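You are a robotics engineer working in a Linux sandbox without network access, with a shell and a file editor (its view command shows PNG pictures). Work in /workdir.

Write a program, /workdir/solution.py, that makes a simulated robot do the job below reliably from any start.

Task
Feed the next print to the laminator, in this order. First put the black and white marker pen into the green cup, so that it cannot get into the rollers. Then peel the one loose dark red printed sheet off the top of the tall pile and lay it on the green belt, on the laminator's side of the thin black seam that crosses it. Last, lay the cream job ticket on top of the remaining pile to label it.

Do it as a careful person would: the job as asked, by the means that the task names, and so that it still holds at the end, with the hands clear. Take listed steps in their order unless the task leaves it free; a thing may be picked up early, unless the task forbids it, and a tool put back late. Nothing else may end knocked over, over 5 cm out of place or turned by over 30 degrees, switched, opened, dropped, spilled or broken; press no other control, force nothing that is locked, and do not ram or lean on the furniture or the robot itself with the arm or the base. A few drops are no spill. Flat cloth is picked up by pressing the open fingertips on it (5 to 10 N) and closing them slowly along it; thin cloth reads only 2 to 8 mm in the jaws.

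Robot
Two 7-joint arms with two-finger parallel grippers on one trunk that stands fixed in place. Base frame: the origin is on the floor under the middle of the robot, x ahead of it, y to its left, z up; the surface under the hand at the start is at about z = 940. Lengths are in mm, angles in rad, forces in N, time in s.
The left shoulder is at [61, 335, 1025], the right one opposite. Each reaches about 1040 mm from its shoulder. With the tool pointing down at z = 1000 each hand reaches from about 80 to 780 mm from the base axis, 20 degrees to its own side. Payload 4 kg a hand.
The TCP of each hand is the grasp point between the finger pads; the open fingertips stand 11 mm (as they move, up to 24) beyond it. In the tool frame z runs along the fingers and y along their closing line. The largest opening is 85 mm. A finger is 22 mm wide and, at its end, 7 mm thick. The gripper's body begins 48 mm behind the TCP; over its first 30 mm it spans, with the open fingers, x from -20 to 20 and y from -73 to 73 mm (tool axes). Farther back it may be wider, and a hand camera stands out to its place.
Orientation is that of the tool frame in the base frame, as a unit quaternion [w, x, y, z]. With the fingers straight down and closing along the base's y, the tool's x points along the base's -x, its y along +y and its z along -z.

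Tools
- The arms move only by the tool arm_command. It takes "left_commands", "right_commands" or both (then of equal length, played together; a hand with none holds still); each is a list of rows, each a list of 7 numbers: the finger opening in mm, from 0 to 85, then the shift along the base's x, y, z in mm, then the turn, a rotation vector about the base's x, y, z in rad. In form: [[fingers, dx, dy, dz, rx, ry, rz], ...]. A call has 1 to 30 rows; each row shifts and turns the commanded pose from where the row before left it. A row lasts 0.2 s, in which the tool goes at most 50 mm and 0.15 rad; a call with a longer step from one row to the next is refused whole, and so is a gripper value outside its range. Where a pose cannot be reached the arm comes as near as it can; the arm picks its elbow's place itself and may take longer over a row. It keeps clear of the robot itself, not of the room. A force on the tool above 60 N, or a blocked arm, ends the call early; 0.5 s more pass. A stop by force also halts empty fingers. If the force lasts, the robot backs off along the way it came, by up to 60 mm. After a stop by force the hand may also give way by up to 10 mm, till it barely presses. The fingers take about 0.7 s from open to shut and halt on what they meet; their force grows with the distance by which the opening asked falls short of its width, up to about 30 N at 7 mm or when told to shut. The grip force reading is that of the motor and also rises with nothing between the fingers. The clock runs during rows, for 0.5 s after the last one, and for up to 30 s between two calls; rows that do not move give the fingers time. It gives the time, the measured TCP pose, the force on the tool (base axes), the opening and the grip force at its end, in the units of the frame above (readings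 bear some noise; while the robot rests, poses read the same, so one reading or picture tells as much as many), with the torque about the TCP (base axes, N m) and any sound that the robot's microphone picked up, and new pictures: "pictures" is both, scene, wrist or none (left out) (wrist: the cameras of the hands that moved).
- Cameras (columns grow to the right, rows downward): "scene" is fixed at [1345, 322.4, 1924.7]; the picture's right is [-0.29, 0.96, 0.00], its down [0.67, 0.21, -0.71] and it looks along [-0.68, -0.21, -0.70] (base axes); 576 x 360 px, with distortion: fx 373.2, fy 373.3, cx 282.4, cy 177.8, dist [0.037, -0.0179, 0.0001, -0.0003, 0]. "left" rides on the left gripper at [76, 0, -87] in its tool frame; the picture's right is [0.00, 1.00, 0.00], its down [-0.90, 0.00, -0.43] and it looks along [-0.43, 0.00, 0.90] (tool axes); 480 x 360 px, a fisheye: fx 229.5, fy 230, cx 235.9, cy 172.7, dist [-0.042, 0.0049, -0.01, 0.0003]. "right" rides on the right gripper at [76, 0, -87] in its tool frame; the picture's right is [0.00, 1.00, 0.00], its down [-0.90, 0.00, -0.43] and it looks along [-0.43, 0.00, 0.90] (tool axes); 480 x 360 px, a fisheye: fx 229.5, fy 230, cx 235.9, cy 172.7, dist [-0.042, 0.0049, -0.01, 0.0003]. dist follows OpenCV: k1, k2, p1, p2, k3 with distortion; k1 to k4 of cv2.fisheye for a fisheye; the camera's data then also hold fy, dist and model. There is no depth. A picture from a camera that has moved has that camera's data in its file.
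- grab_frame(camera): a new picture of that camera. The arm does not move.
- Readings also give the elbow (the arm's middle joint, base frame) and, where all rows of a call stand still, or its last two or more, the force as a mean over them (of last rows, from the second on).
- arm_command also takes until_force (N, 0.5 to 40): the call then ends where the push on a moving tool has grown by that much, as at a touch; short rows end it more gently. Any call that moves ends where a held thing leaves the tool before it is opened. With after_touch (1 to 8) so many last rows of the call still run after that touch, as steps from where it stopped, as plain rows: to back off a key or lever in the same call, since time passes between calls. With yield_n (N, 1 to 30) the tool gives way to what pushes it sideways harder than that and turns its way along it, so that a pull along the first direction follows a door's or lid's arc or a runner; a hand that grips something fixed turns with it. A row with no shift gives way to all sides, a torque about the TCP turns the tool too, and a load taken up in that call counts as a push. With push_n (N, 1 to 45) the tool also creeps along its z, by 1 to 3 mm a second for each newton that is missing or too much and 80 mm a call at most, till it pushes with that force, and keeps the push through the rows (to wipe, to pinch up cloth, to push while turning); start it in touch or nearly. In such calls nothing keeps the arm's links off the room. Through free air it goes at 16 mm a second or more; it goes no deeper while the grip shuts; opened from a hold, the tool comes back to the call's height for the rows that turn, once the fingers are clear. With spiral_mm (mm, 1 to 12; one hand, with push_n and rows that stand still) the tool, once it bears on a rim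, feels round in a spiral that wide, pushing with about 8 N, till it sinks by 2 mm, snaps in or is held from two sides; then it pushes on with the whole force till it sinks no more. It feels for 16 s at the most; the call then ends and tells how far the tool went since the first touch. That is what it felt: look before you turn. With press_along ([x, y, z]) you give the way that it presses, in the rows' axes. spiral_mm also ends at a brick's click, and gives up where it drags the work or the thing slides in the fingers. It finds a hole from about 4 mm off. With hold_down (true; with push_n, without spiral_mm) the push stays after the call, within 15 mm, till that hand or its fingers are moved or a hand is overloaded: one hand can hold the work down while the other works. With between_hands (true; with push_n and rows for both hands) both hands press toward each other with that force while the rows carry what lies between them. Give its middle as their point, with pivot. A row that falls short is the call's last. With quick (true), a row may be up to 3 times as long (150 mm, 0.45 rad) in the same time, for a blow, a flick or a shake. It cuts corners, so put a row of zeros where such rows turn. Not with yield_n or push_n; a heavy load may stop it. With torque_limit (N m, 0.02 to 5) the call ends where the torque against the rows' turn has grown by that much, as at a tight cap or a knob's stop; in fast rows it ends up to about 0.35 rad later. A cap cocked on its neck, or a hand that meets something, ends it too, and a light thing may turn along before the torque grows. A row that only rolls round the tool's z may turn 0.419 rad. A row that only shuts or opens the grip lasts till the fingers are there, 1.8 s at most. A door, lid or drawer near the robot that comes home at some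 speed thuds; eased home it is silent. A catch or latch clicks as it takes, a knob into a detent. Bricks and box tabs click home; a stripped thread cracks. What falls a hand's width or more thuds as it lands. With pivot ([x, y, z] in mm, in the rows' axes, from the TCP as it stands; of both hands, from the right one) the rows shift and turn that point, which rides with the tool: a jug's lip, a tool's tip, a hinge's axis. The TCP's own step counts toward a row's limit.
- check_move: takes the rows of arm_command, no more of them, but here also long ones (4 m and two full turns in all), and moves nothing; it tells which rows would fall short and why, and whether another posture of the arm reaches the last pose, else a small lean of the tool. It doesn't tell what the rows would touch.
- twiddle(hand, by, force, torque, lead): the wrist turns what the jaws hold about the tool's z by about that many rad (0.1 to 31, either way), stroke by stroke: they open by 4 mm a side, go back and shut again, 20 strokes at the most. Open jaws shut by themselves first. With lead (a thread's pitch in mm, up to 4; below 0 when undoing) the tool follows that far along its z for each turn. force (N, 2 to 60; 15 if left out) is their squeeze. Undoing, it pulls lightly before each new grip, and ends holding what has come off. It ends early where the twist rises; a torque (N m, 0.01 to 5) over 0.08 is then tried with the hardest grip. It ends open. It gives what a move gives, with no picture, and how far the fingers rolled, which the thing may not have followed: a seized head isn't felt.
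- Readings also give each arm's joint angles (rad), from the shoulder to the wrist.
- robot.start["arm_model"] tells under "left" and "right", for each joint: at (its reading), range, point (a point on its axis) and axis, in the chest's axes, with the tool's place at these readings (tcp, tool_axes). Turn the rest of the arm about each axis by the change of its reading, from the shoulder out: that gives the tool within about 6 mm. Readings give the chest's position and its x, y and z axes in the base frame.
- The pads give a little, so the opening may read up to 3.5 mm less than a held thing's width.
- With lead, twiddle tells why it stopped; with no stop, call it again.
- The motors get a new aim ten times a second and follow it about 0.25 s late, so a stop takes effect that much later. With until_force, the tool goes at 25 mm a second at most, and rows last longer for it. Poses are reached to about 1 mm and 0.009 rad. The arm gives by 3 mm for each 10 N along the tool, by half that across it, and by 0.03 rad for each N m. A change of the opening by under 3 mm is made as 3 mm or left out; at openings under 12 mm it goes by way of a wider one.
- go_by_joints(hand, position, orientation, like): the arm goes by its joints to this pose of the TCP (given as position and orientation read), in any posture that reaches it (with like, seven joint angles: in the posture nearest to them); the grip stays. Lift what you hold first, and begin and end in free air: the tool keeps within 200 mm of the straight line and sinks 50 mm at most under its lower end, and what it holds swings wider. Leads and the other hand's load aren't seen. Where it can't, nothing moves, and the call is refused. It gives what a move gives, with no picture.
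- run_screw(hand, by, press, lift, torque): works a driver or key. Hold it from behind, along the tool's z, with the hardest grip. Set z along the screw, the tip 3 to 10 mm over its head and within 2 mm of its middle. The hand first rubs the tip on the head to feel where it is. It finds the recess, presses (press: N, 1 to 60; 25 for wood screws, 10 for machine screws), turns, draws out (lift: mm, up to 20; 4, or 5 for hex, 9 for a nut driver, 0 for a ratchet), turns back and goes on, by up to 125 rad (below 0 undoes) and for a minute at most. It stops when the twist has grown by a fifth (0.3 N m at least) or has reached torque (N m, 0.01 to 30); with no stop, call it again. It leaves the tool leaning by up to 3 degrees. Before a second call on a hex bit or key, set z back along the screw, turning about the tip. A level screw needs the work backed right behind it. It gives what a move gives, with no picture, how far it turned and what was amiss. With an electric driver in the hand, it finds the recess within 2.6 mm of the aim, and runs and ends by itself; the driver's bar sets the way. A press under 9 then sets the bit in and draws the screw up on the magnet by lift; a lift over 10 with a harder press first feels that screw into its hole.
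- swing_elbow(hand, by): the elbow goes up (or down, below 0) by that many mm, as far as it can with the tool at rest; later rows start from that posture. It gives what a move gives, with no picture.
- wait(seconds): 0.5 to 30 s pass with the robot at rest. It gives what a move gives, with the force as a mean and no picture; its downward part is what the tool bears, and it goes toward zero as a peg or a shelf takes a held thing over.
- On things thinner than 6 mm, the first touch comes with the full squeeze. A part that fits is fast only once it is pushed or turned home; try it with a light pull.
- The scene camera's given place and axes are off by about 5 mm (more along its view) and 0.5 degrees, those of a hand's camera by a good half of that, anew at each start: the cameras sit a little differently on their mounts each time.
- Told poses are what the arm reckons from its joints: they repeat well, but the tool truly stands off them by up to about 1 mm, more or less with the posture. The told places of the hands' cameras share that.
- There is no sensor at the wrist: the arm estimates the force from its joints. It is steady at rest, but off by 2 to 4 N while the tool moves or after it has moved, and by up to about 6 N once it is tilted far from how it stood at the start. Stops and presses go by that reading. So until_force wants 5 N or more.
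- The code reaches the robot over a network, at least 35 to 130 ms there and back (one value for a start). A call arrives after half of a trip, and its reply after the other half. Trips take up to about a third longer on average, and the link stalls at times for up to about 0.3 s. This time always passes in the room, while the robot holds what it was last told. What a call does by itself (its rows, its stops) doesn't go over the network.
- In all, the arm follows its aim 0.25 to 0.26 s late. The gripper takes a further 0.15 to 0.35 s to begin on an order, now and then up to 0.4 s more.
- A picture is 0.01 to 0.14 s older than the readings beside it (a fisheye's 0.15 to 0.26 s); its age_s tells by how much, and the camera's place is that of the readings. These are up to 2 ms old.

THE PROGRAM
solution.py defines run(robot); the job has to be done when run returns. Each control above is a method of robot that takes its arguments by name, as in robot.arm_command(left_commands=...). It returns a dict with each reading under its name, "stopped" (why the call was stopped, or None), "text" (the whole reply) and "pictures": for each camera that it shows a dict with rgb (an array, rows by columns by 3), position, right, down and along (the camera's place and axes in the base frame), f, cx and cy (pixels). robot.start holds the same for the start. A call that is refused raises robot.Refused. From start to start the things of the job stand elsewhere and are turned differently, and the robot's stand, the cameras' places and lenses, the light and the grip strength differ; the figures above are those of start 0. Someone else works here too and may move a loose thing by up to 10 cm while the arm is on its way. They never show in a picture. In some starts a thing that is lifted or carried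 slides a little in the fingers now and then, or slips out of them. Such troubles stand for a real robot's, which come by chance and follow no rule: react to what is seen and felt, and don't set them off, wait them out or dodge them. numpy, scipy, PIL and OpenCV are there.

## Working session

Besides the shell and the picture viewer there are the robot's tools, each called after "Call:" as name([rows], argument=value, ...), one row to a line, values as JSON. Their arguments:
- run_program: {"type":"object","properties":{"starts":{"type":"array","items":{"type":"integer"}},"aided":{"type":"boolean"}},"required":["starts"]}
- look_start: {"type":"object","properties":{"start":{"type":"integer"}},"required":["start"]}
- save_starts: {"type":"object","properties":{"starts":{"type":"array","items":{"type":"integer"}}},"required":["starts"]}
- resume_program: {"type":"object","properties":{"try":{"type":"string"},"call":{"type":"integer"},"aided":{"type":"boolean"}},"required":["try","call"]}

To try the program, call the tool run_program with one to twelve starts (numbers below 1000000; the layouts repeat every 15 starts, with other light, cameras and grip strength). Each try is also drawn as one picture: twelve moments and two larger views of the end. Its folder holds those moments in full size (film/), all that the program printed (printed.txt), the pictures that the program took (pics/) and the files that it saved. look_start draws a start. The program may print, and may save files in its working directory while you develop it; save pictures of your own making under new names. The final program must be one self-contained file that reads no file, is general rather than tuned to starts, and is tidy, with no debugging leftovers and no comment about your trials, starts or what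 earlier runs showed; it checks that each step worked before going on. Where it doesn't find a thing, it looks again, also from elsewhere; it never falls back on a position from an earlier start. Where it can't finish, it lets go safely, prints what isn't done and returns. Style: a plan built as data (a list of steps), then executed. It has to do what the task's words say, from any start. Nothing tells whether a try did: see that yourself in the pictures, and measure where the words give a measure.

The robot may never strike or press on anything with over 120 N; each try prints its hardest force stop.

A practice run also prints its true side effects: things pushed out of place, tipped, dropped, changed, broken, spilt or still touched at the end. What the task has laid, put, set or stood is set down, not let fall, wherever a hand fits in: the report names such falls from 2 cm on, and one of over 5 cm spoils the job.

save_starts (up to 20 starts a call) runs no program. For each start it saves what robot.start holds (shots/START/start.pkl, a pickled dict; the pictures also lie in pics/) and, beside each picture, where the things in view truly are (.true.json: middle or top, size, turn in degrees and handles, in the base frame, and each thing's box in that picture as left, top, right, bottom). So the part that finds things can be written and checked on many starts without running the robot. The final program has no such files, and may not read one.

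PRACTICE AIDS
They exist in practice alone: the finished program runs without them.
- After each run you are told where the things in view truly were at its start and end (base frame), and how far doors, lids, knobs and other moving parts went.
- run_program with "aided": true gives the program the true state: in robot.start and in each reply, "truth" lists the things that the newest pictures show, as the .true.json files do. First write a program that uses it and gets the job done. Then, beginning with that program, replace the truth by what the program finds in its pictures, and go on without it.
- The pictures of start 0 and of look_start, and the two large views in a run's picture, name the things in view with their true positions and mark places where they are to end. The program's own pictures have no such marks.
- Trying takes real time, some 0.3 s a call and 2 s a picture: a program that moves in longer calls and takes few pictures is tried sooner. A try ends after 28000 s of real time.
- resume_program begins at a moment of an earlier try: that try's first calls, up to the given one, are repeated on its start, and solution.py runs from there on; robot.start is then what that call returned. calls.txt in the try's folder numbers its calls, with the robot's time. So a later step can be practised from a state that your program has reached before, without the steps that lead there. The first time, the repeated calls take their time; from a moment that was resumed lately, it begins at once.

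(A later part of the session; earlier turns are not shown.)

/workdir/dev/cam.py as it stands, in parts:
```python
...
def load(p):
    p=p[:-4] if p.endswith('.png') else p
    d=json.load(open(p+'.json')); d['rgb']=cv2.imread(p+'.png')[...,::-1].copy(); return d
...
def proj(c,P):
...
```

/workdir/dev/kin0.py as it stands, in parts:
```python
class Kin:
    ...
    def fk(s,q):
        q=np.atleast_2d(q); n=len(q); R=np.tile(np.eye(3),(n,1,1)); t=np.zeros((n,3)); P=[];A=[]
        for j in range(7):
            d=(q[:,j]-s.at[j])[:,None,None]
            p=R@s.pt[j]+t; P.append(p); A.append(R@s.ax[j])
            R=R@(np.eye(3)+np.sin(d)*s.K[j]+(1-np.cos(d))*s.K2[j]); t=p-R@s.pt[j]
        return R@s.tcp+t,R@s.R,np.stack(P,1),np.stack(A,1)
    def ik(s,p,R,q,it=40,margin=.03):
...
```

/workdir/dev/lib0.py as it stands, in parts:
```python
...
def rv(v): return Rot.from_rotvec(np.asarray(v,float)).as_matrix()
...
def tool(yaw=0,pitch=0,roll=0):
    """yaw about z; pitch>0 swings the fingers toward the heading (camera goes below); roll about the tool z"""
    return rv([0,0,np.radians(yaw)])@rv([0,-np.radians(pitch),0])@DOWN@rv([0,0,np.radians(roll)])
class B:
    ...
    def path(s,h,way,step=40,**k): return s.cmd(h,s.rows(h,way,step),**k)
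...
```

View /workdir/dev/a.png

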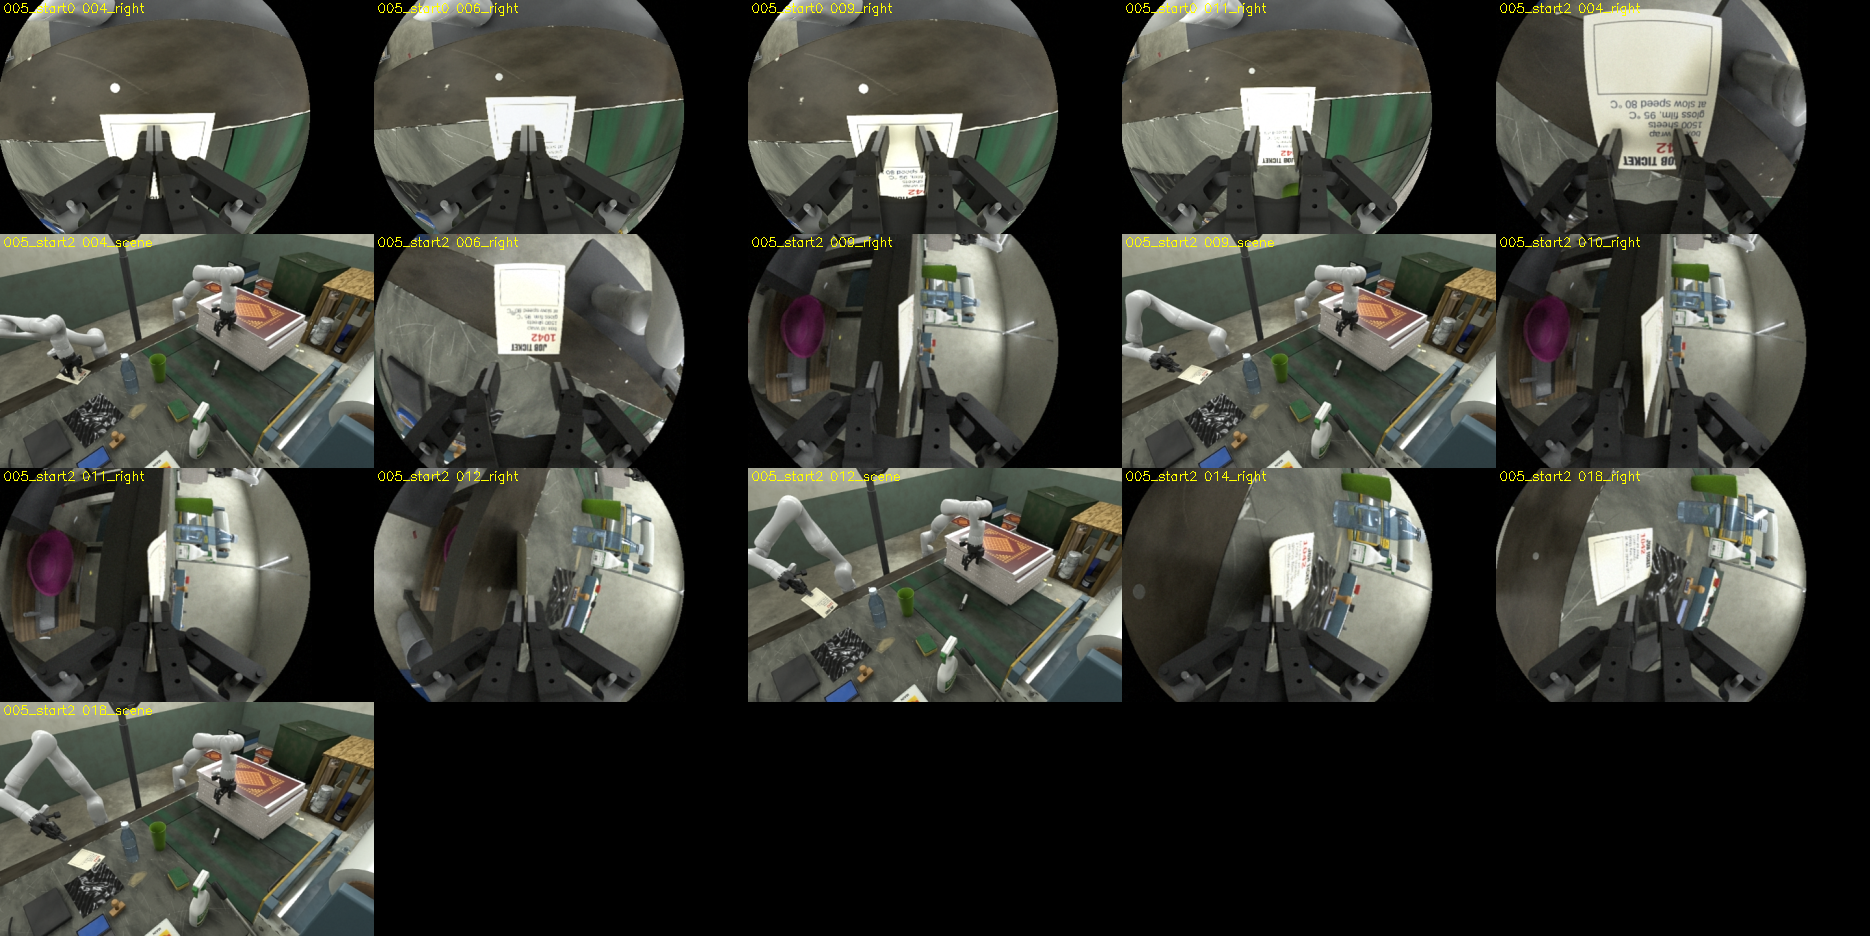

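```bash
cd /workdir; cat > dev/t2.py <<'E'
exec(open('dev/lib0.py').read()); exec(open('dev/kin0.py').read())
import re
d=pickle.load(open('shots/0/start.pkl','rb'))
KK={h:Kin(d['arm_model'][h],np.array(d['chest position'])) for h in('left','right')}
for f in ('004_start0','005_start2','003_start0'):
    last={h:np.array(d[h+'_joint angles']) for h in KK}
    for l in open(f'runs/{f}/printed.txt'):
        m=re.match(r't=(\S+) (\w+) .* q=(\[.*?\])',l)
        if not m: continue
        h=m[2]; q1=np.array(eval(m[3])); k=KK[h]; q=last[h]
        p0,R0,_,_=k.fk(q); p1,R1,P1,_=k.fk(q1); a=Rot.from_matrix(R1[0]@R0[0].T).as_rotvec()
        for s in np.linspace(0,1,12): q,ok=k.ik(p0[0]+s*(p1[0]-p0[0]),rv(a*s)@R0[0],q,margin=0)
        e=k.fk(q)[2][0,3]
        if np.linalg.norm(p1-p0)>40: print(f,m[1],h,'moved %.0f'%np.linalg.norm(p1-p0),'elbow',P1[0,3],'actual-pred',P1[0,3]-e)
        last[h]=q1
E
python3 dev/t2.py
python3 - <<'E'
import json,glob
seen={}
for f in glob.glob('/workdir/shots/0/pics/*.true.json')+glob.glob('/workdir/shots/[24567]/pics/*.true.json')+glob.glob('/workdir/shots/1[013]/pics/*.true.json'):
    for t in json.load(open(f))['things']: seen.setdefault(t['name'],t)
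print(list(seen))
import sys; sys.path.insert(0,'/workdir/dev')
from cam import *
import pickle
ims=[]
for s in (6,10,13,0):
    c=pickle.load(open(f'/workdir/shots/{s}/start.pkl','rb'))['pictures']['scene']
    im=cv2.resize(c['rgb'],None,fx=1.7,fy=1.7,interpolation=cv2.INTER_CUBIC)
    def box(lo,hi,col):
        import itertools
        C=np.array(list(itertools.product(*zip(lo,hi))),float); uv=(proj(c,C)+.5)*1.7
        for i in range(8):
            for j in range(i):
                if bin(i^j).count('1')==1: cv2.line(im,tuple(uv[i].astype(int)),tuple(uv[j].astype(int)),col,1)
    box((880,-350,940),(980,-235,1215),(255,0,0))
    box((900,-240,940),(1100,-190,1200),(255,255,0))
    box((1080,-220,940),(1400,560,1500),(0,255,255))
    box((860,-800,940),(1150,-380,1090),(255,0,255))
    ims.append(im[...,::-1])
cv2.imwrite('/workdir/dev/a.png',np.vstack([np.hstack(ims[:2]),np.hstack(ims[2:])]))
E
```

```text
004_start0 1.4 left moved 140 elbow [ 209.4  327.4 1418.1] actual-pred [ 0.3  0.5 -0.1]
004_start0 2.8 left moved 137 elbow [ 120.5  336.5 1441.1] actual-pred [ 0.3  0.2 -0. ]
004_start0 4.8 left moved 276 elbow [ -60.   354.4 1427.3] actual-pred [ 0.5 -2.9  0.3]
004_start0 6.4 right moved 170 elbow [  92.5 -422.8 1433.9] actual-pred [-1.   0.8  0.3]
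004_start0 17.1 right moved 275 elbow [  69.2 -325.2 1445.4] actual-pred [-214.   187.   113.9]
004_start0 21.2 right moved 319 elbow [ 339.7 -107.1 1246.4] actual-pred [ 4.   0.7 -5.6]
004_start0 26.5 right moved 45 elbow [ 284.7 -112.6 1306.3] actual-pred [ 0.3 -1.1  0.6]
004_start0 28.8 right moved 101 elbow [ 263.7 -160.8 1351.8] actual-pred [-0.2  1.  -0.3]
004_start0 32.7 right moved 50 elbow [ 308.8 -171.5 1324.7] actual-pred [ 0.8 -1.8  0.3]
004_start0 37.6 right moved 149 elbow [ 333.  -225.2 1327.2] actual-pred [-0.3  3.7 -1. ]
004_start0 39.6 right moved 132 elbow [ 392.  -275.3 1277.2] actual-pred [ 0.1 -0.4 -0. ]
004_start0 41.2 right moved 68 elbow [ 400.  -276.7 1266.7] actual-pred [-0.1 -1.9  0.5]
004_start0 43.1 right moved 86 elbow [ 405.1 -272.5 1258.3] actual-pred [ 0.2  1.3 -0.6]
004_start0 47.1 right moved 41 elbow [ 414.2 -307.  1250.5] actual-pred [-0.3 -1.4  0.6]
004_start0 48.3 right moved 94 elbow [ 403.4 -320.6 1267.6] actual-pred [ 0.4  0.4 -0.5]
005_start2 1.6 right moved 170 elbow [ 128.4 -446.  1423.5] actual-pred [ 3.2 -4.  -1.7]
005_start2 8.6 right moved 310 elbow [ -44.2 -694.4 1207.6] actual-pred [-6.9  6.3  9.1]
005_start2 9.8 right moved 116 elbow [ -13.8 -682.7 1242. ] actual-pred [-1.3  0.8  0.9]
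005_start2 26.2 right moved 153 elbow [ -91.3 -514.5 1371.3] actual-pred [213.8  16.5 405.7]
005_start2 27.5 right moved 109 elbow [-155.8 -590.5 1274.9] actual-pred [-2.   1.2 -0.5]
005_start2 29.2 right moved 48 elbow [-139.2 -593.5 1285.3] actual-pred [ 3.  -1.6  0.7]
005_start2 32.3 right moved 100 elbow [ -16.7 -446.  1421.8] actual-pred [ 1.4 -0.5  0.1]
005_start2 34.3 right moved 140 elbow [   7.2 -484.1 1412.7] actual-pred [-4.4 -0.5 -0.8]
005_start2 38.4 right moved 42 elbow [  -3.9 -510.  1399.6] actual-pred [ 1.9 -0.   0.3]
005_start2 39.5 right moved 87 elbow [  14.9 -442.9 1427.5] actual-pred [-0.9 -0.1 -0.1]
003_start0 1.6 right moved 183 elbow [ 103.5 -445.9 1427. ] actual-pred [-0.   0.1  0. ]
003_start0 15.8 right moved 81 elbow [  96.7 -466.  1421.3] actual-pred [-1.4  1.5  0.6]
003_start0 16.8 right moved 70 elbow [ 106.5 -430.  1430.9] actual-pred [ 2.1 -2.1 -0.7]
003_start0 22.0 right moved 84 elbow [  96.4 -461.9 1422.7] actual-pred [-1.5  1.6  0.7]
003_start0 24.0 left moved 119 elbow [ 222.3  333.6 1412.9] actual-pred [ 0.2  0.4 -0.1]
003_start0 25.4 left moved 123 elbow [ 135.   337.1 1438.7] actual-pred [ 0.2  0.2 -0. ]
003_start0 28.5 left moved 262 elbow [  55.2  478.9 1418.5] actual-pred [-0.6 -2.5  0.9]
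003_start0 44.5 left moved 72 elbow [  72.8  478.3 1418.5] actual-pred [ 2.   0.8 -0.4]
003_start0 47.2 left moved 152 elbow [ -25.5  513.9 1393.9] actual-pred [ 7.4 11.7 -3.8]
['marker pen', 'green plastic cup', 'printed sheet', 'feed belt', 'job ticket', 'top print stack', 'bottle cap', 'water bottle', 'stack of printed sheets', 'waste paper pad']
```

View /workdir/dev/a.png

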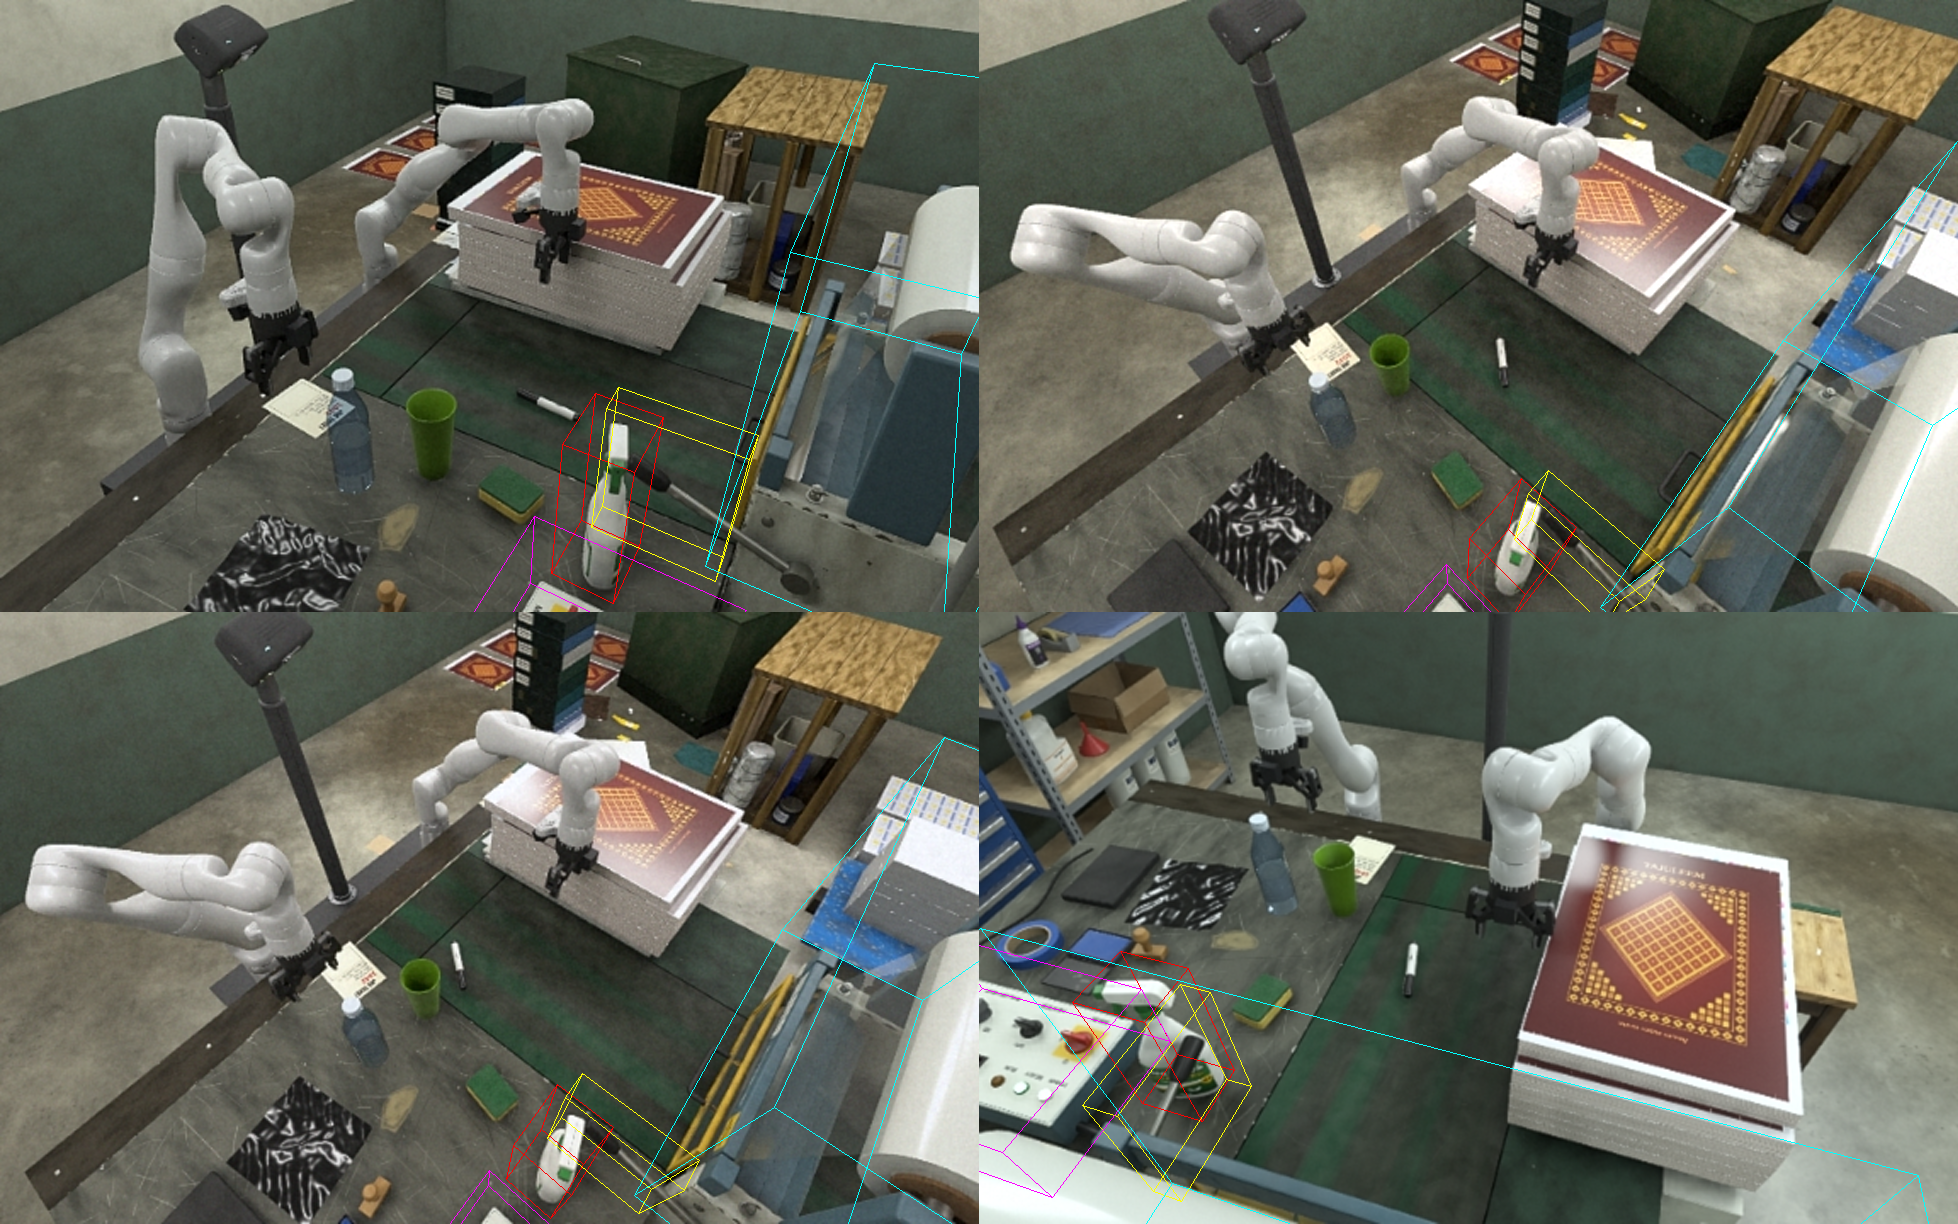

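```bash
mkdir -p /workdir/src; cd /workdir; cat > src/a_base.py <<'E'
"""Feed the next print to the laminator.

The pen is taken by its end and stood in the cup. The sheet and the ticket are
slid part way over an edge and taken by their faces, so that neither is creased.
Lengths are in mm and headings in degrees, in the robot's base frame.
"""
import itertools
from collections import namedtuple

import cv2
import numpy as np
from scipy.optimize import minimize
from scipy.spatial.transform import Rotation

BENCH_Z = 940.0
PILE_Z = BENCH_Z + 220.0
BELT_WIDTH = 396.0
SHEET_SIZE = np.array([520.0, 370.0])
TICKET_SIZE = np.array([148.0, 105.0])
PEN_LENGTH, PEN_RADIUS = 135.0, 9.0
CUP_HEIGHT, CUP_FLOOR, CUP_FOOT, CUP_RIM = 150.0, 5.0, 30.0, 41.0
BOTTLE_HEIGHT, BOTTLE_RADIUS = 236.0, 34.0
PAD_HALF_WIDTH = 11.0
UP = np.array([0.0, 0.0, 1.0])


class Trouble(Exception):
    """An attempt did not work out; the message says what was seen or felt."""


# ---------------------------------------------------------------- geometry

def toward(heading):
    """The level unit vector with this heading."""
    return np.array([np.cos(np.radians(heading)), np.sin(np.radians(heading)), 0.0])


def heading_of(vector):
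    return float(np.degrees(np.arctan2(vector[1], vector[0])))


def wrap(degrees, period=360.0):
    return (degrees + period / 2) % period - period / 2


def turn(axis, degrees):
    return Rotation.from_rotvec(np.radians(degrees) * np.asarray(axis, float)).as_matrix()


def tool_axes(heading, dip, roll=0.0):
    """Fingers pointing along heading, dip degrees below the level.

    Roll 0 has the camera underneath, 180 on top; at +-90 one finger is above the other.
    """
    return turn(UP, heading) @ turn([0, 1, 0], dip - 90) @ np.diag([-1.0, 1.0, -1.0]) @ turn(UP, roll)


def tip_reach(opening):
    """How far the fingertips stand beyond the TCP at this opening."""
    return np.sqrt(57.15 ** 2 - (opening / 2 - 5.5) ** 2) - 32.5


class Pose(namedtuple("Pose", "position axes")):
    """A pose of the tool."""

    @classmethod
    def placing(cls, tool_point, target, axes):
        """The pose with these axes that has a point of the tool at the target."""
        return cls(np.asarray(target, float) - axes @ np.asarray(tool_point, float), axes)

    def point(self, tool_point):
        return self.position + np.asarray(tool_point, float) @ self.axes.T

    def shifted(self, shift):
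        return Pose(self.position + shift, self.axes)

    def carried(self, source, target):
        """The pose after it has moved a held thing from one place to another."""
        spin = turn(UP, target.heading - source.heading)
        return Pose(target.centre + spin @ (self.position - source.centre), spin @ self.axes)


class Place(namedtuple("Place", "centre heading")):
    """Where a thing lies or stands, and which way it points."""

    def point(self, ahead=0.0, left=0.0, up=0.0):
        return self.centre + ahead * toward(self.heading) + left * toward(self.heading + 90) + up * UP

    def local(self, points):
        return (np.asarray(points, float) - self.centre) @ turn(UP, self.heading)

    def corners(self, size):
        return np.array([self.point(a * size[0] / 2, b * size[1] / 2)
                         for a, b in ((1, 1), (-1, 1), (-1, -1), (1, -1))])

    def distance(self, other):
        return float(np.linalg.norm((self.centre - other.centre)[:2]))


def place_at(x, y, z, heading=0.0):
    return Place(np.array([x, y, z], float), float(heading))


def steps_between(start, end, stride, swing):
    """Number of equal steps from pose to pose, with the shift and the turn of one step."""
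    shift = end.position - start.position
    spin = Rotation.from_matrix(end.axes @ start.axes.T).as_rotvec()
    count = int(max(1, np.ceil(np.linalg.norm(shift) / stride), np.ceil(np.linalg.norm(spin) / swing)))
    return count, shift / count, spin / count


class Solid(namedtuple("Solid", "place half radius top")):
    """An upright box with rounded vertical edges, standing on the floor."""

    @classmethod
    def post(cls, centre, radius, top):
        return cls(place_at(centre[0], centre[1], 0), np.zeros(2), radius, top)

    @classmethod
    def box(cls, frame, ahead, left, top):
        """A box that spans these two ranges of a place's own axes."""
        middle = Place(frame.point(np.mean(ahead), np.mean(left)), frame.heading)
        return cls(middle, np.array([np.ptp(ahead), np.ptp(left)]) / 2, 0.0, top)

    def distance(self, points):
        excess = np.abs(self.place.local(points)[..., :2]) - self.half
        beside = np.linalg.norm(np.maximum(excess, 0), axis=-1) + np.minimum(excess.max(-1), 0) - self.radius
        above = points[..., 2] - self.top
        return np.hypot(np.maximum(beside, 0), np.maximum(above, 0)) + np.minimum(np.maximum(beside, above), 0)


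E
cat > src/b_motion.py <<'E'
# ---------------------------------------------------------------- arms

NO_LOAD = np.zeros((0, 4))
ROBOT_HEAD = np.array([[20.0, 0.0, 1680.0, 135.0]])
LEAST_CLEARANCE, GOOD_CLEARANCE = 8.0, 45.0
LEAST_MARGIN, GOOD_MARGIN = 0.04, 0.35
GOOD_ENOUGH = 0.6


def gripper_spheres(opening):
    """The gripper as spheres (x, y, z, radius) in the tool frame; the first six are the fingers."""
    half, tip = opening / 2, tip_reach(opening)
    pairs = [(half + 4, tip - 11, 12), (half + 8, tip - 32, 14), (half + 18, tip - 54, 16),
             (48 + opening / 8, -68 - opening / 5, 16)]
    return np.array([[0, side * y, z, radius] for y, z, radius in pairs for side in (1, -1)]
                    + [[0, 0, -62, 28], [0, 0, -104, 43], [70, 0, -100, 22], [48, 0, -165, 34]], float)


class Arm:
    """The kinematic model of one arm; every method takes a batch of postures."""

    def __init__(self, model, chest):
        self.reference = np.array(model["at"])
        self.low, self.high = np.array(model["range"]).T
        self.points = np.array(model["point"]) + chest
        self.directions = np.array(model["axis"]) / np.linalg.norm(model["axis"], axis=1, keepdims=True)
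        self.tcp = np.array(model["tcp"]) + chest
        self.axes = Rotation.from_matrix(np.array(model["tool_axes"]).T).as_matrix()
        self.shoulder = self.points[1]
        self.crosses = np.array([np.cross(np.eye(3), d) for d in self.directions])

    def forward(self, postures):
        """TCP, tool axes, and a point and direction for each joint."""
        postures = np.atleast_2d(postures)
        spin, shift = np.tile(np.eye(3), (len(postures), 1, 1)), np.zeros((len(postures), 3))
        points, directions = [], []
        for joint, cross in enumerate(self.crosses):
            angle = (postures[:, joint] - self.reference[joint])[:, None, None]
            points.append(spin @ self.points[joint] + shift)
            directions.append(spin @ self.directions[joint])
            spin = spin @ (np.eye(3) + np.sin(angle) * cross + (1 - np.cos(angle)) * (cross @ cross))
            shift = points[-1] - spin @ self.points[joint]
        return spin @ self.tcp + shift, spin @ self.axes, np.stack(points, 1), np.stack(directions, 1)

    def solve(self, pose, postures, rounds=8):
        """Move each posture to the pose with the least joint motion; also tells which arrived."""
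        postures = np.atleast_2d(postures)
        for _ in range(rounds):
            tcp, axes, points, directions = self.forward(postures)
            error = np.c_[(pose.position - tcp) / 300,
                          Rotation.from_matrix(pose.axes @ axes.transpose(0, 2, 1)).as_rotvec()]
            miss = np.linalg.norm(error, axis=1)
            if miss.max() < 1e-3:
                break
            effect = np.concatenate([np.cross(directions, tcp[:, None] - points) / 300, directions], 2)
            gram = effect.transpose(0, 2, 1) @ effect + 2e-3 * np.eye(6)
            change = (effect @ np.linalg.solve(gram, error[..., None]))[..., 0]
            change *= np.minimum(1, 0.5 / (np.abs(change).max(1, keepdims=True) + 1e-9))
            postures = np.clip(postures + change, self.low, self.high)
        return postures, miss < 3e-3

    def postures(self, pose):
        """A spread of the postures that reach a pose."""
        seeds = np.random.default_rng(0).uniform(self.low, self.high, (240, 7))
        postures, arrived = self.solve(pose, seeds, 30)
        return postures[arrived]

    def in_range(self, pose):
        """A quick test of whether the wrist could be where this pose needs it."""
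        forearm, upper_arm = (np.linalg.norm(self.points[a] - self.points[b]) for a, b in ((5, 3), (3, 1)))
        wrist = pose.point([0, 0, -np.linalg.norm(self.tcp - self.points[5])])
        return np.linalg.norm(wrist - self.shoulder) < forearm + upper_arm

    def margin(self, postures):
        return np.minimum(postures - self.low, self.high - postures).min(-1)

    def spheres(self, postures, tool_spheres):
        """Centres and radii of spheres that cover the arm; the first five are its upper arm."""
        tcp, axes, points, _ = self.forward(postures)
        flange = tcp - 150 * axes[:, :, 2]
        links = [(points[:, 1], points[:, 3], np.linspace(0.2, 0.84, 5), [50] * 5),
                 (points[:, 3], points[:, 5], np.linspace(0, 1, 6), [64, 50, 48, 48, 48, 58]),
                 (points[:, 5], flange, np.linspace(0.33, 1, 3), [50, 48, 48])]
        centres = [a[:, None] + (b - a)[:, None] * share[:, None] for a, b, share, _ in links]
        centres.append(tcp[:, None] + tool_spheres[:, :3] @ axes.transpose(0, 2, 1))
        return np.concatenate(centres, 1), np.concatenate([link[3] for link in links] + [tool_spheres[:, 3]])


class Hand:
    """One arm of the robot: plans its moves clear of the room and carries them out."""

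    def __init__(self, cell, side):
        self.cell, self.side = cell, side
        self.arm = Arm(cell.robot.start["arm_model"][side], np.array(cell.robot.start["chest position"]))
        self.opening = min(85.0, self.width)
        self.load = NO_LOAD

    def reading(self, name):
        return np.array(self.cell.reply[f"{self.side}_{name}"], float)

    @property
    def pose(self):
        return Pose(self.reading("position"), Rotation.from_quat(np.roll(self.reading("orientation"), -1)).as_matrix())

    @property
    def posture(self):
        return self.reading("joint angles")

    @property
    def width(self):
        return float(self.reading("width"))

    def outward(self, point):
        """The heading from this arm's shoulder to a point."""
        return heading_of(point - self.arm.shoulder)

    def body(self):
        """The arm as it stands, as spheres (x, y, z, radius)."""
        centres, radii = self.arm.spheres(self.posture, gripper_spheres(self.opening))
        return np.c_[centres[0], radii]

    def clearance(self, postures, working, opening=None):
        """The least gap to the room and the robot. At work, the fingers and their load may touch."""
        gripper = gripper_spheres(self.opening if opening is None else opening)
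        centres, radii = self.arm.spheres(postures, gripper[6:] if working else np.r_[gripper, self.load])
        gaps = [(solid.distance(centres) - radii).min(1) for solid in self.cell.solids.values()]
        for hand in self.cell.hands:
            base = Solid.post(hand.arm.shoulder, 55, hand.arm.shoulder[2] + 55)
            gaps.append((base.distance(centres[:, 5:]) - radii[5:]).min(1))
        others = np.concatenate([ROBOT_HEAD] + [hand.body() for hand in self.cell.hands if hand is not self])
        gaps += [(np.linalg.norm(centres - other[:3], axis=2) - radii - other[3]).min(1) - 10 for other in others]
        gaps += [(np.linalg.norm(centres[:, 12:] - centres[:, [i]], axis=2) - radii[12:] - radii[i]).min(1)
                 for i in range(3)]
        return np.min(gaps, 0)

    def rate(self, postures, route, opening=None, free_legs=0):
        """How well each posture follows a route, from 0 (barely) to 1; below 0 where it can't.

        Along the first free_legs the fingers and their load have to keep clear as well.
        """
        postures = np.atleast_2d(postures)
        alive, quality = np.arange(len(postures)), np.ones(len(postures))
        for leg, (start, end) in enumerate(zip(route, route[1:] or route)):
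            count, shift, spin = steps_between(start, end, 25, 0.15)
            for step in range(1, count + 1):
                pose = Pose(start.position + step * shift, Rotation.from_rotvec(step * spin).as_matrix() @ start.axes)
                postures, arrived = self.arm.solve(pose, postures)
                gap = self.clearance(postures, leg >= free_legs, opening)
                gap = (gap - LEAST_CLEARANCE) / (GOOD_CLEARANCE - LEAST_CLEARANCE)
                margin = (self.arm.margin(postures) - LEAST_MARGIN) / (GOOD_MARGIN - LEAST_MARGIN)
                quality[alive] = np.minimum(quality[alive], np.where(arrived, np.minimum(gap, margin), -1))
                postures, alive = postures[quality[alive] >= 0], alive[quality[alive] >= 0]
                if not len(alive):
                    return quality
        return quality

    def options(self, route, opening=None):
        """The postures in which to begin a route, the best first, and the best one's quality."""
        if not all(self.arm.in_range(pose) for pose in route):
            return [], -1.0
        postures = self.arm.postures(route[0])
        if not len(postures):
            return [], -1.0
        quality = self.rate(postures, route, opening)
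        order = np.argsort(0.08 * np.linalg.norm(postures - self.posture, axis=1) - quality)
        return [postures[i] for i in order if quality[i] >= max(0, quality.max() - 0.3)], quality.max()

    def choose(self, candidates, route_of, opening=None):
        """The first candidate whose route is good enough, else the best feasible one, else None."""
        best, best_quality = None, 0.0
        for candidate in candidates:
            quality = self.options(route_of(candidate), opening)[1]
            if quality >= GOOD_ENOUGH:
                return candidate
            if quality > best_quality:
                best, best_quality = candidate, quality
        return best

    def enter(self, route, opening=None):
        """Go through free air to the start of a route, in a posture that can follow all of it."""
        if opening is not None:
            self.set_opening(opening)
        postures, best = self.options(route)
        direct = self.rate(self.posture, [self.pose] + route, free_legs=1)[0]
        if direct >= 0 and direct >= min(GOOD_ENOUGH, best - 0.1):
            return self.move(route[:1])
        for posture in postures[:12]:
            path = self.joint_path(posture)
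            if path:
                return self.follow(path)
        if direct < 0:
            raise Trouble(f"the {self.side} arm has no clear way there")
        return self.move(route[:1])

    def joint_path(self, goal):
        """Postures that lead to the goal by straight joint moves through free air, or None."""
        start = self.posture
        ends = np.array([start, goal])
        near_end = np.minimum(self.clearance(ends, False) - 3, 35)
        floor = self.arm.forward(ends)[0][:, 2].min() - 25
        share = np.linspace(0, 1, 25)[:, None]
        scatter = np.random.default_rng(1).normal(size=(500, 7)) * np.linspace(0, 0.9, 500)[:, None]
        anchors = start + (goal - start) * np.resize([0.5, 0.15, 0.85], 500)[:, None]
        vias = np.clip(anchors + scatter, self.arm.low + 0.1, self.arm.high - 0.1)
        vias = vias[self.clearance(vias, False) > near_end.min()]
        vias = vias[np.argsort(np.linalg.norm(vias - start, axis=1) + np.linalg.norm(vias - goal, axis=1))]
        for path in [[goal]] + [[via, goal] for via in vias]:
            samples = np.concatenate([a + share * (b - a) for a, b in zip([start] + path, path)])
            needed = np.min([gap + 40 * np.abs(samples - end).max(1) for gap, end in zip(near_end, ends)], 0)
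            if (self.arm.forward(samples)[0][:, 2].min() > floor
                    and np.all(self.clearance(samples, False) >= np.minimum(needed, 35))):
                return path
        return None

    def follow(self, path):
        """Run a joint path in hops short enough for the arm to keep to it."""
        for start, end in zip([self.posture] + path, path):
            hops = int(np.ceil(np.abs(end - start)[:6].max() / 1.2 + 1e-6))
            for posture in np.linspace(start, end, hops + 1)[1:]:
                tcp, axes = (value[0] for value in self.arm.forward(posture)[:2])
                self.cell.call("go_by_joints", hand=self.side, position=tcp.tolist(), like=posture.tolist(),
                               orientation=np.roll(Rotation.from_matrix(axes).as_quat(), 1).tolist())
                self.check_reply()

    def check_reply(self):
        if self.cell.reply["stopped"]:
            raise Trouble(self.cell.reply["stopped"])

    def send(self, rows, **options):
        rows = [[self.opening, *map(float, row)] for row in rows]
        for first in range(0, len(rows), 30):
            self.cell.call("arm_command", **{f"{self.side}_commands": rows[first:first + 30]}, **options)
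            if self.cell.reply["stopped"]:
                break

    def rows(self, route, stride):
        rows = []
        for start, end in zip([self.pose] + route, route):
            count, shift, spin = steps_between(start, end, stride, min(0.14, stride / 200))
            rows += [np.r_[shift, spin]] * count
        return rows

    def move(self, route, stride=35):
        """Move along straight lines through the poses of a route and come to rest."""
        self.send(self.rows(route, stride) + [np.zeros(6)])
        self.check_reply()
        miss = np.linalg.norm(self.pose.position - route[-1].position)
        if miss > 12:
            raise Trouble(f"the {self.side} hand ended {miss:.0f} mm from its aim")

    def set_opening(self, opening):
        if opening != self.opening:
            self.opening = float(opening)
            self.send([np.zeros(6)] * 3)

    def feel_down(self, pose, slack=7.0):
        """Go down until the hand touches, which is expected at this pose."""
        self.move([pose.shifted((slack + 4) * UP)], 20)
        for force in (5, 8):
            self.send(self.rows([pose.shifted(-slack * UP)], 4), until_force=force)
            if not self.cell.reply["stopped"]:
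                raise Trouble("no surface was felt")
            if self.pose.position[2] < pose.position[2] + slack:
                return
        raise Trouble("the fingers met something above the surface")

    def slide(self, route, stride=12):
        """Slide what lies under the fingertips along a level route, with a light push."""
        level = [Pose(np.r_[pose.position[:2], self.pose.position[2]], pose.axes) for pose in route]
        self.send([np.zeros(6)] * 3 + self.rows(level, stride), push_n=6, press_along=[0, 0, -1])
        self.check_reply()

    def rise(self, height):
        """Lift the TCP straight up to a height, leaning the tool outward as far as the wrist needs."""
        pose = self.pose
        if pose.position[2] < height:
            tops = [Pose(np.r_[pose.position[:2], height], turn(toward(self.outward(pose.position) - 90), lean) @ pose.axes)
                    for lean in (0, 15, 30, 45)]
            self.move([max(tops, key=lambda top: min(self.rate(self.posture, [pose, top])[0], GOOD_ENOUGH))])


E
```

```text
(no output)
```

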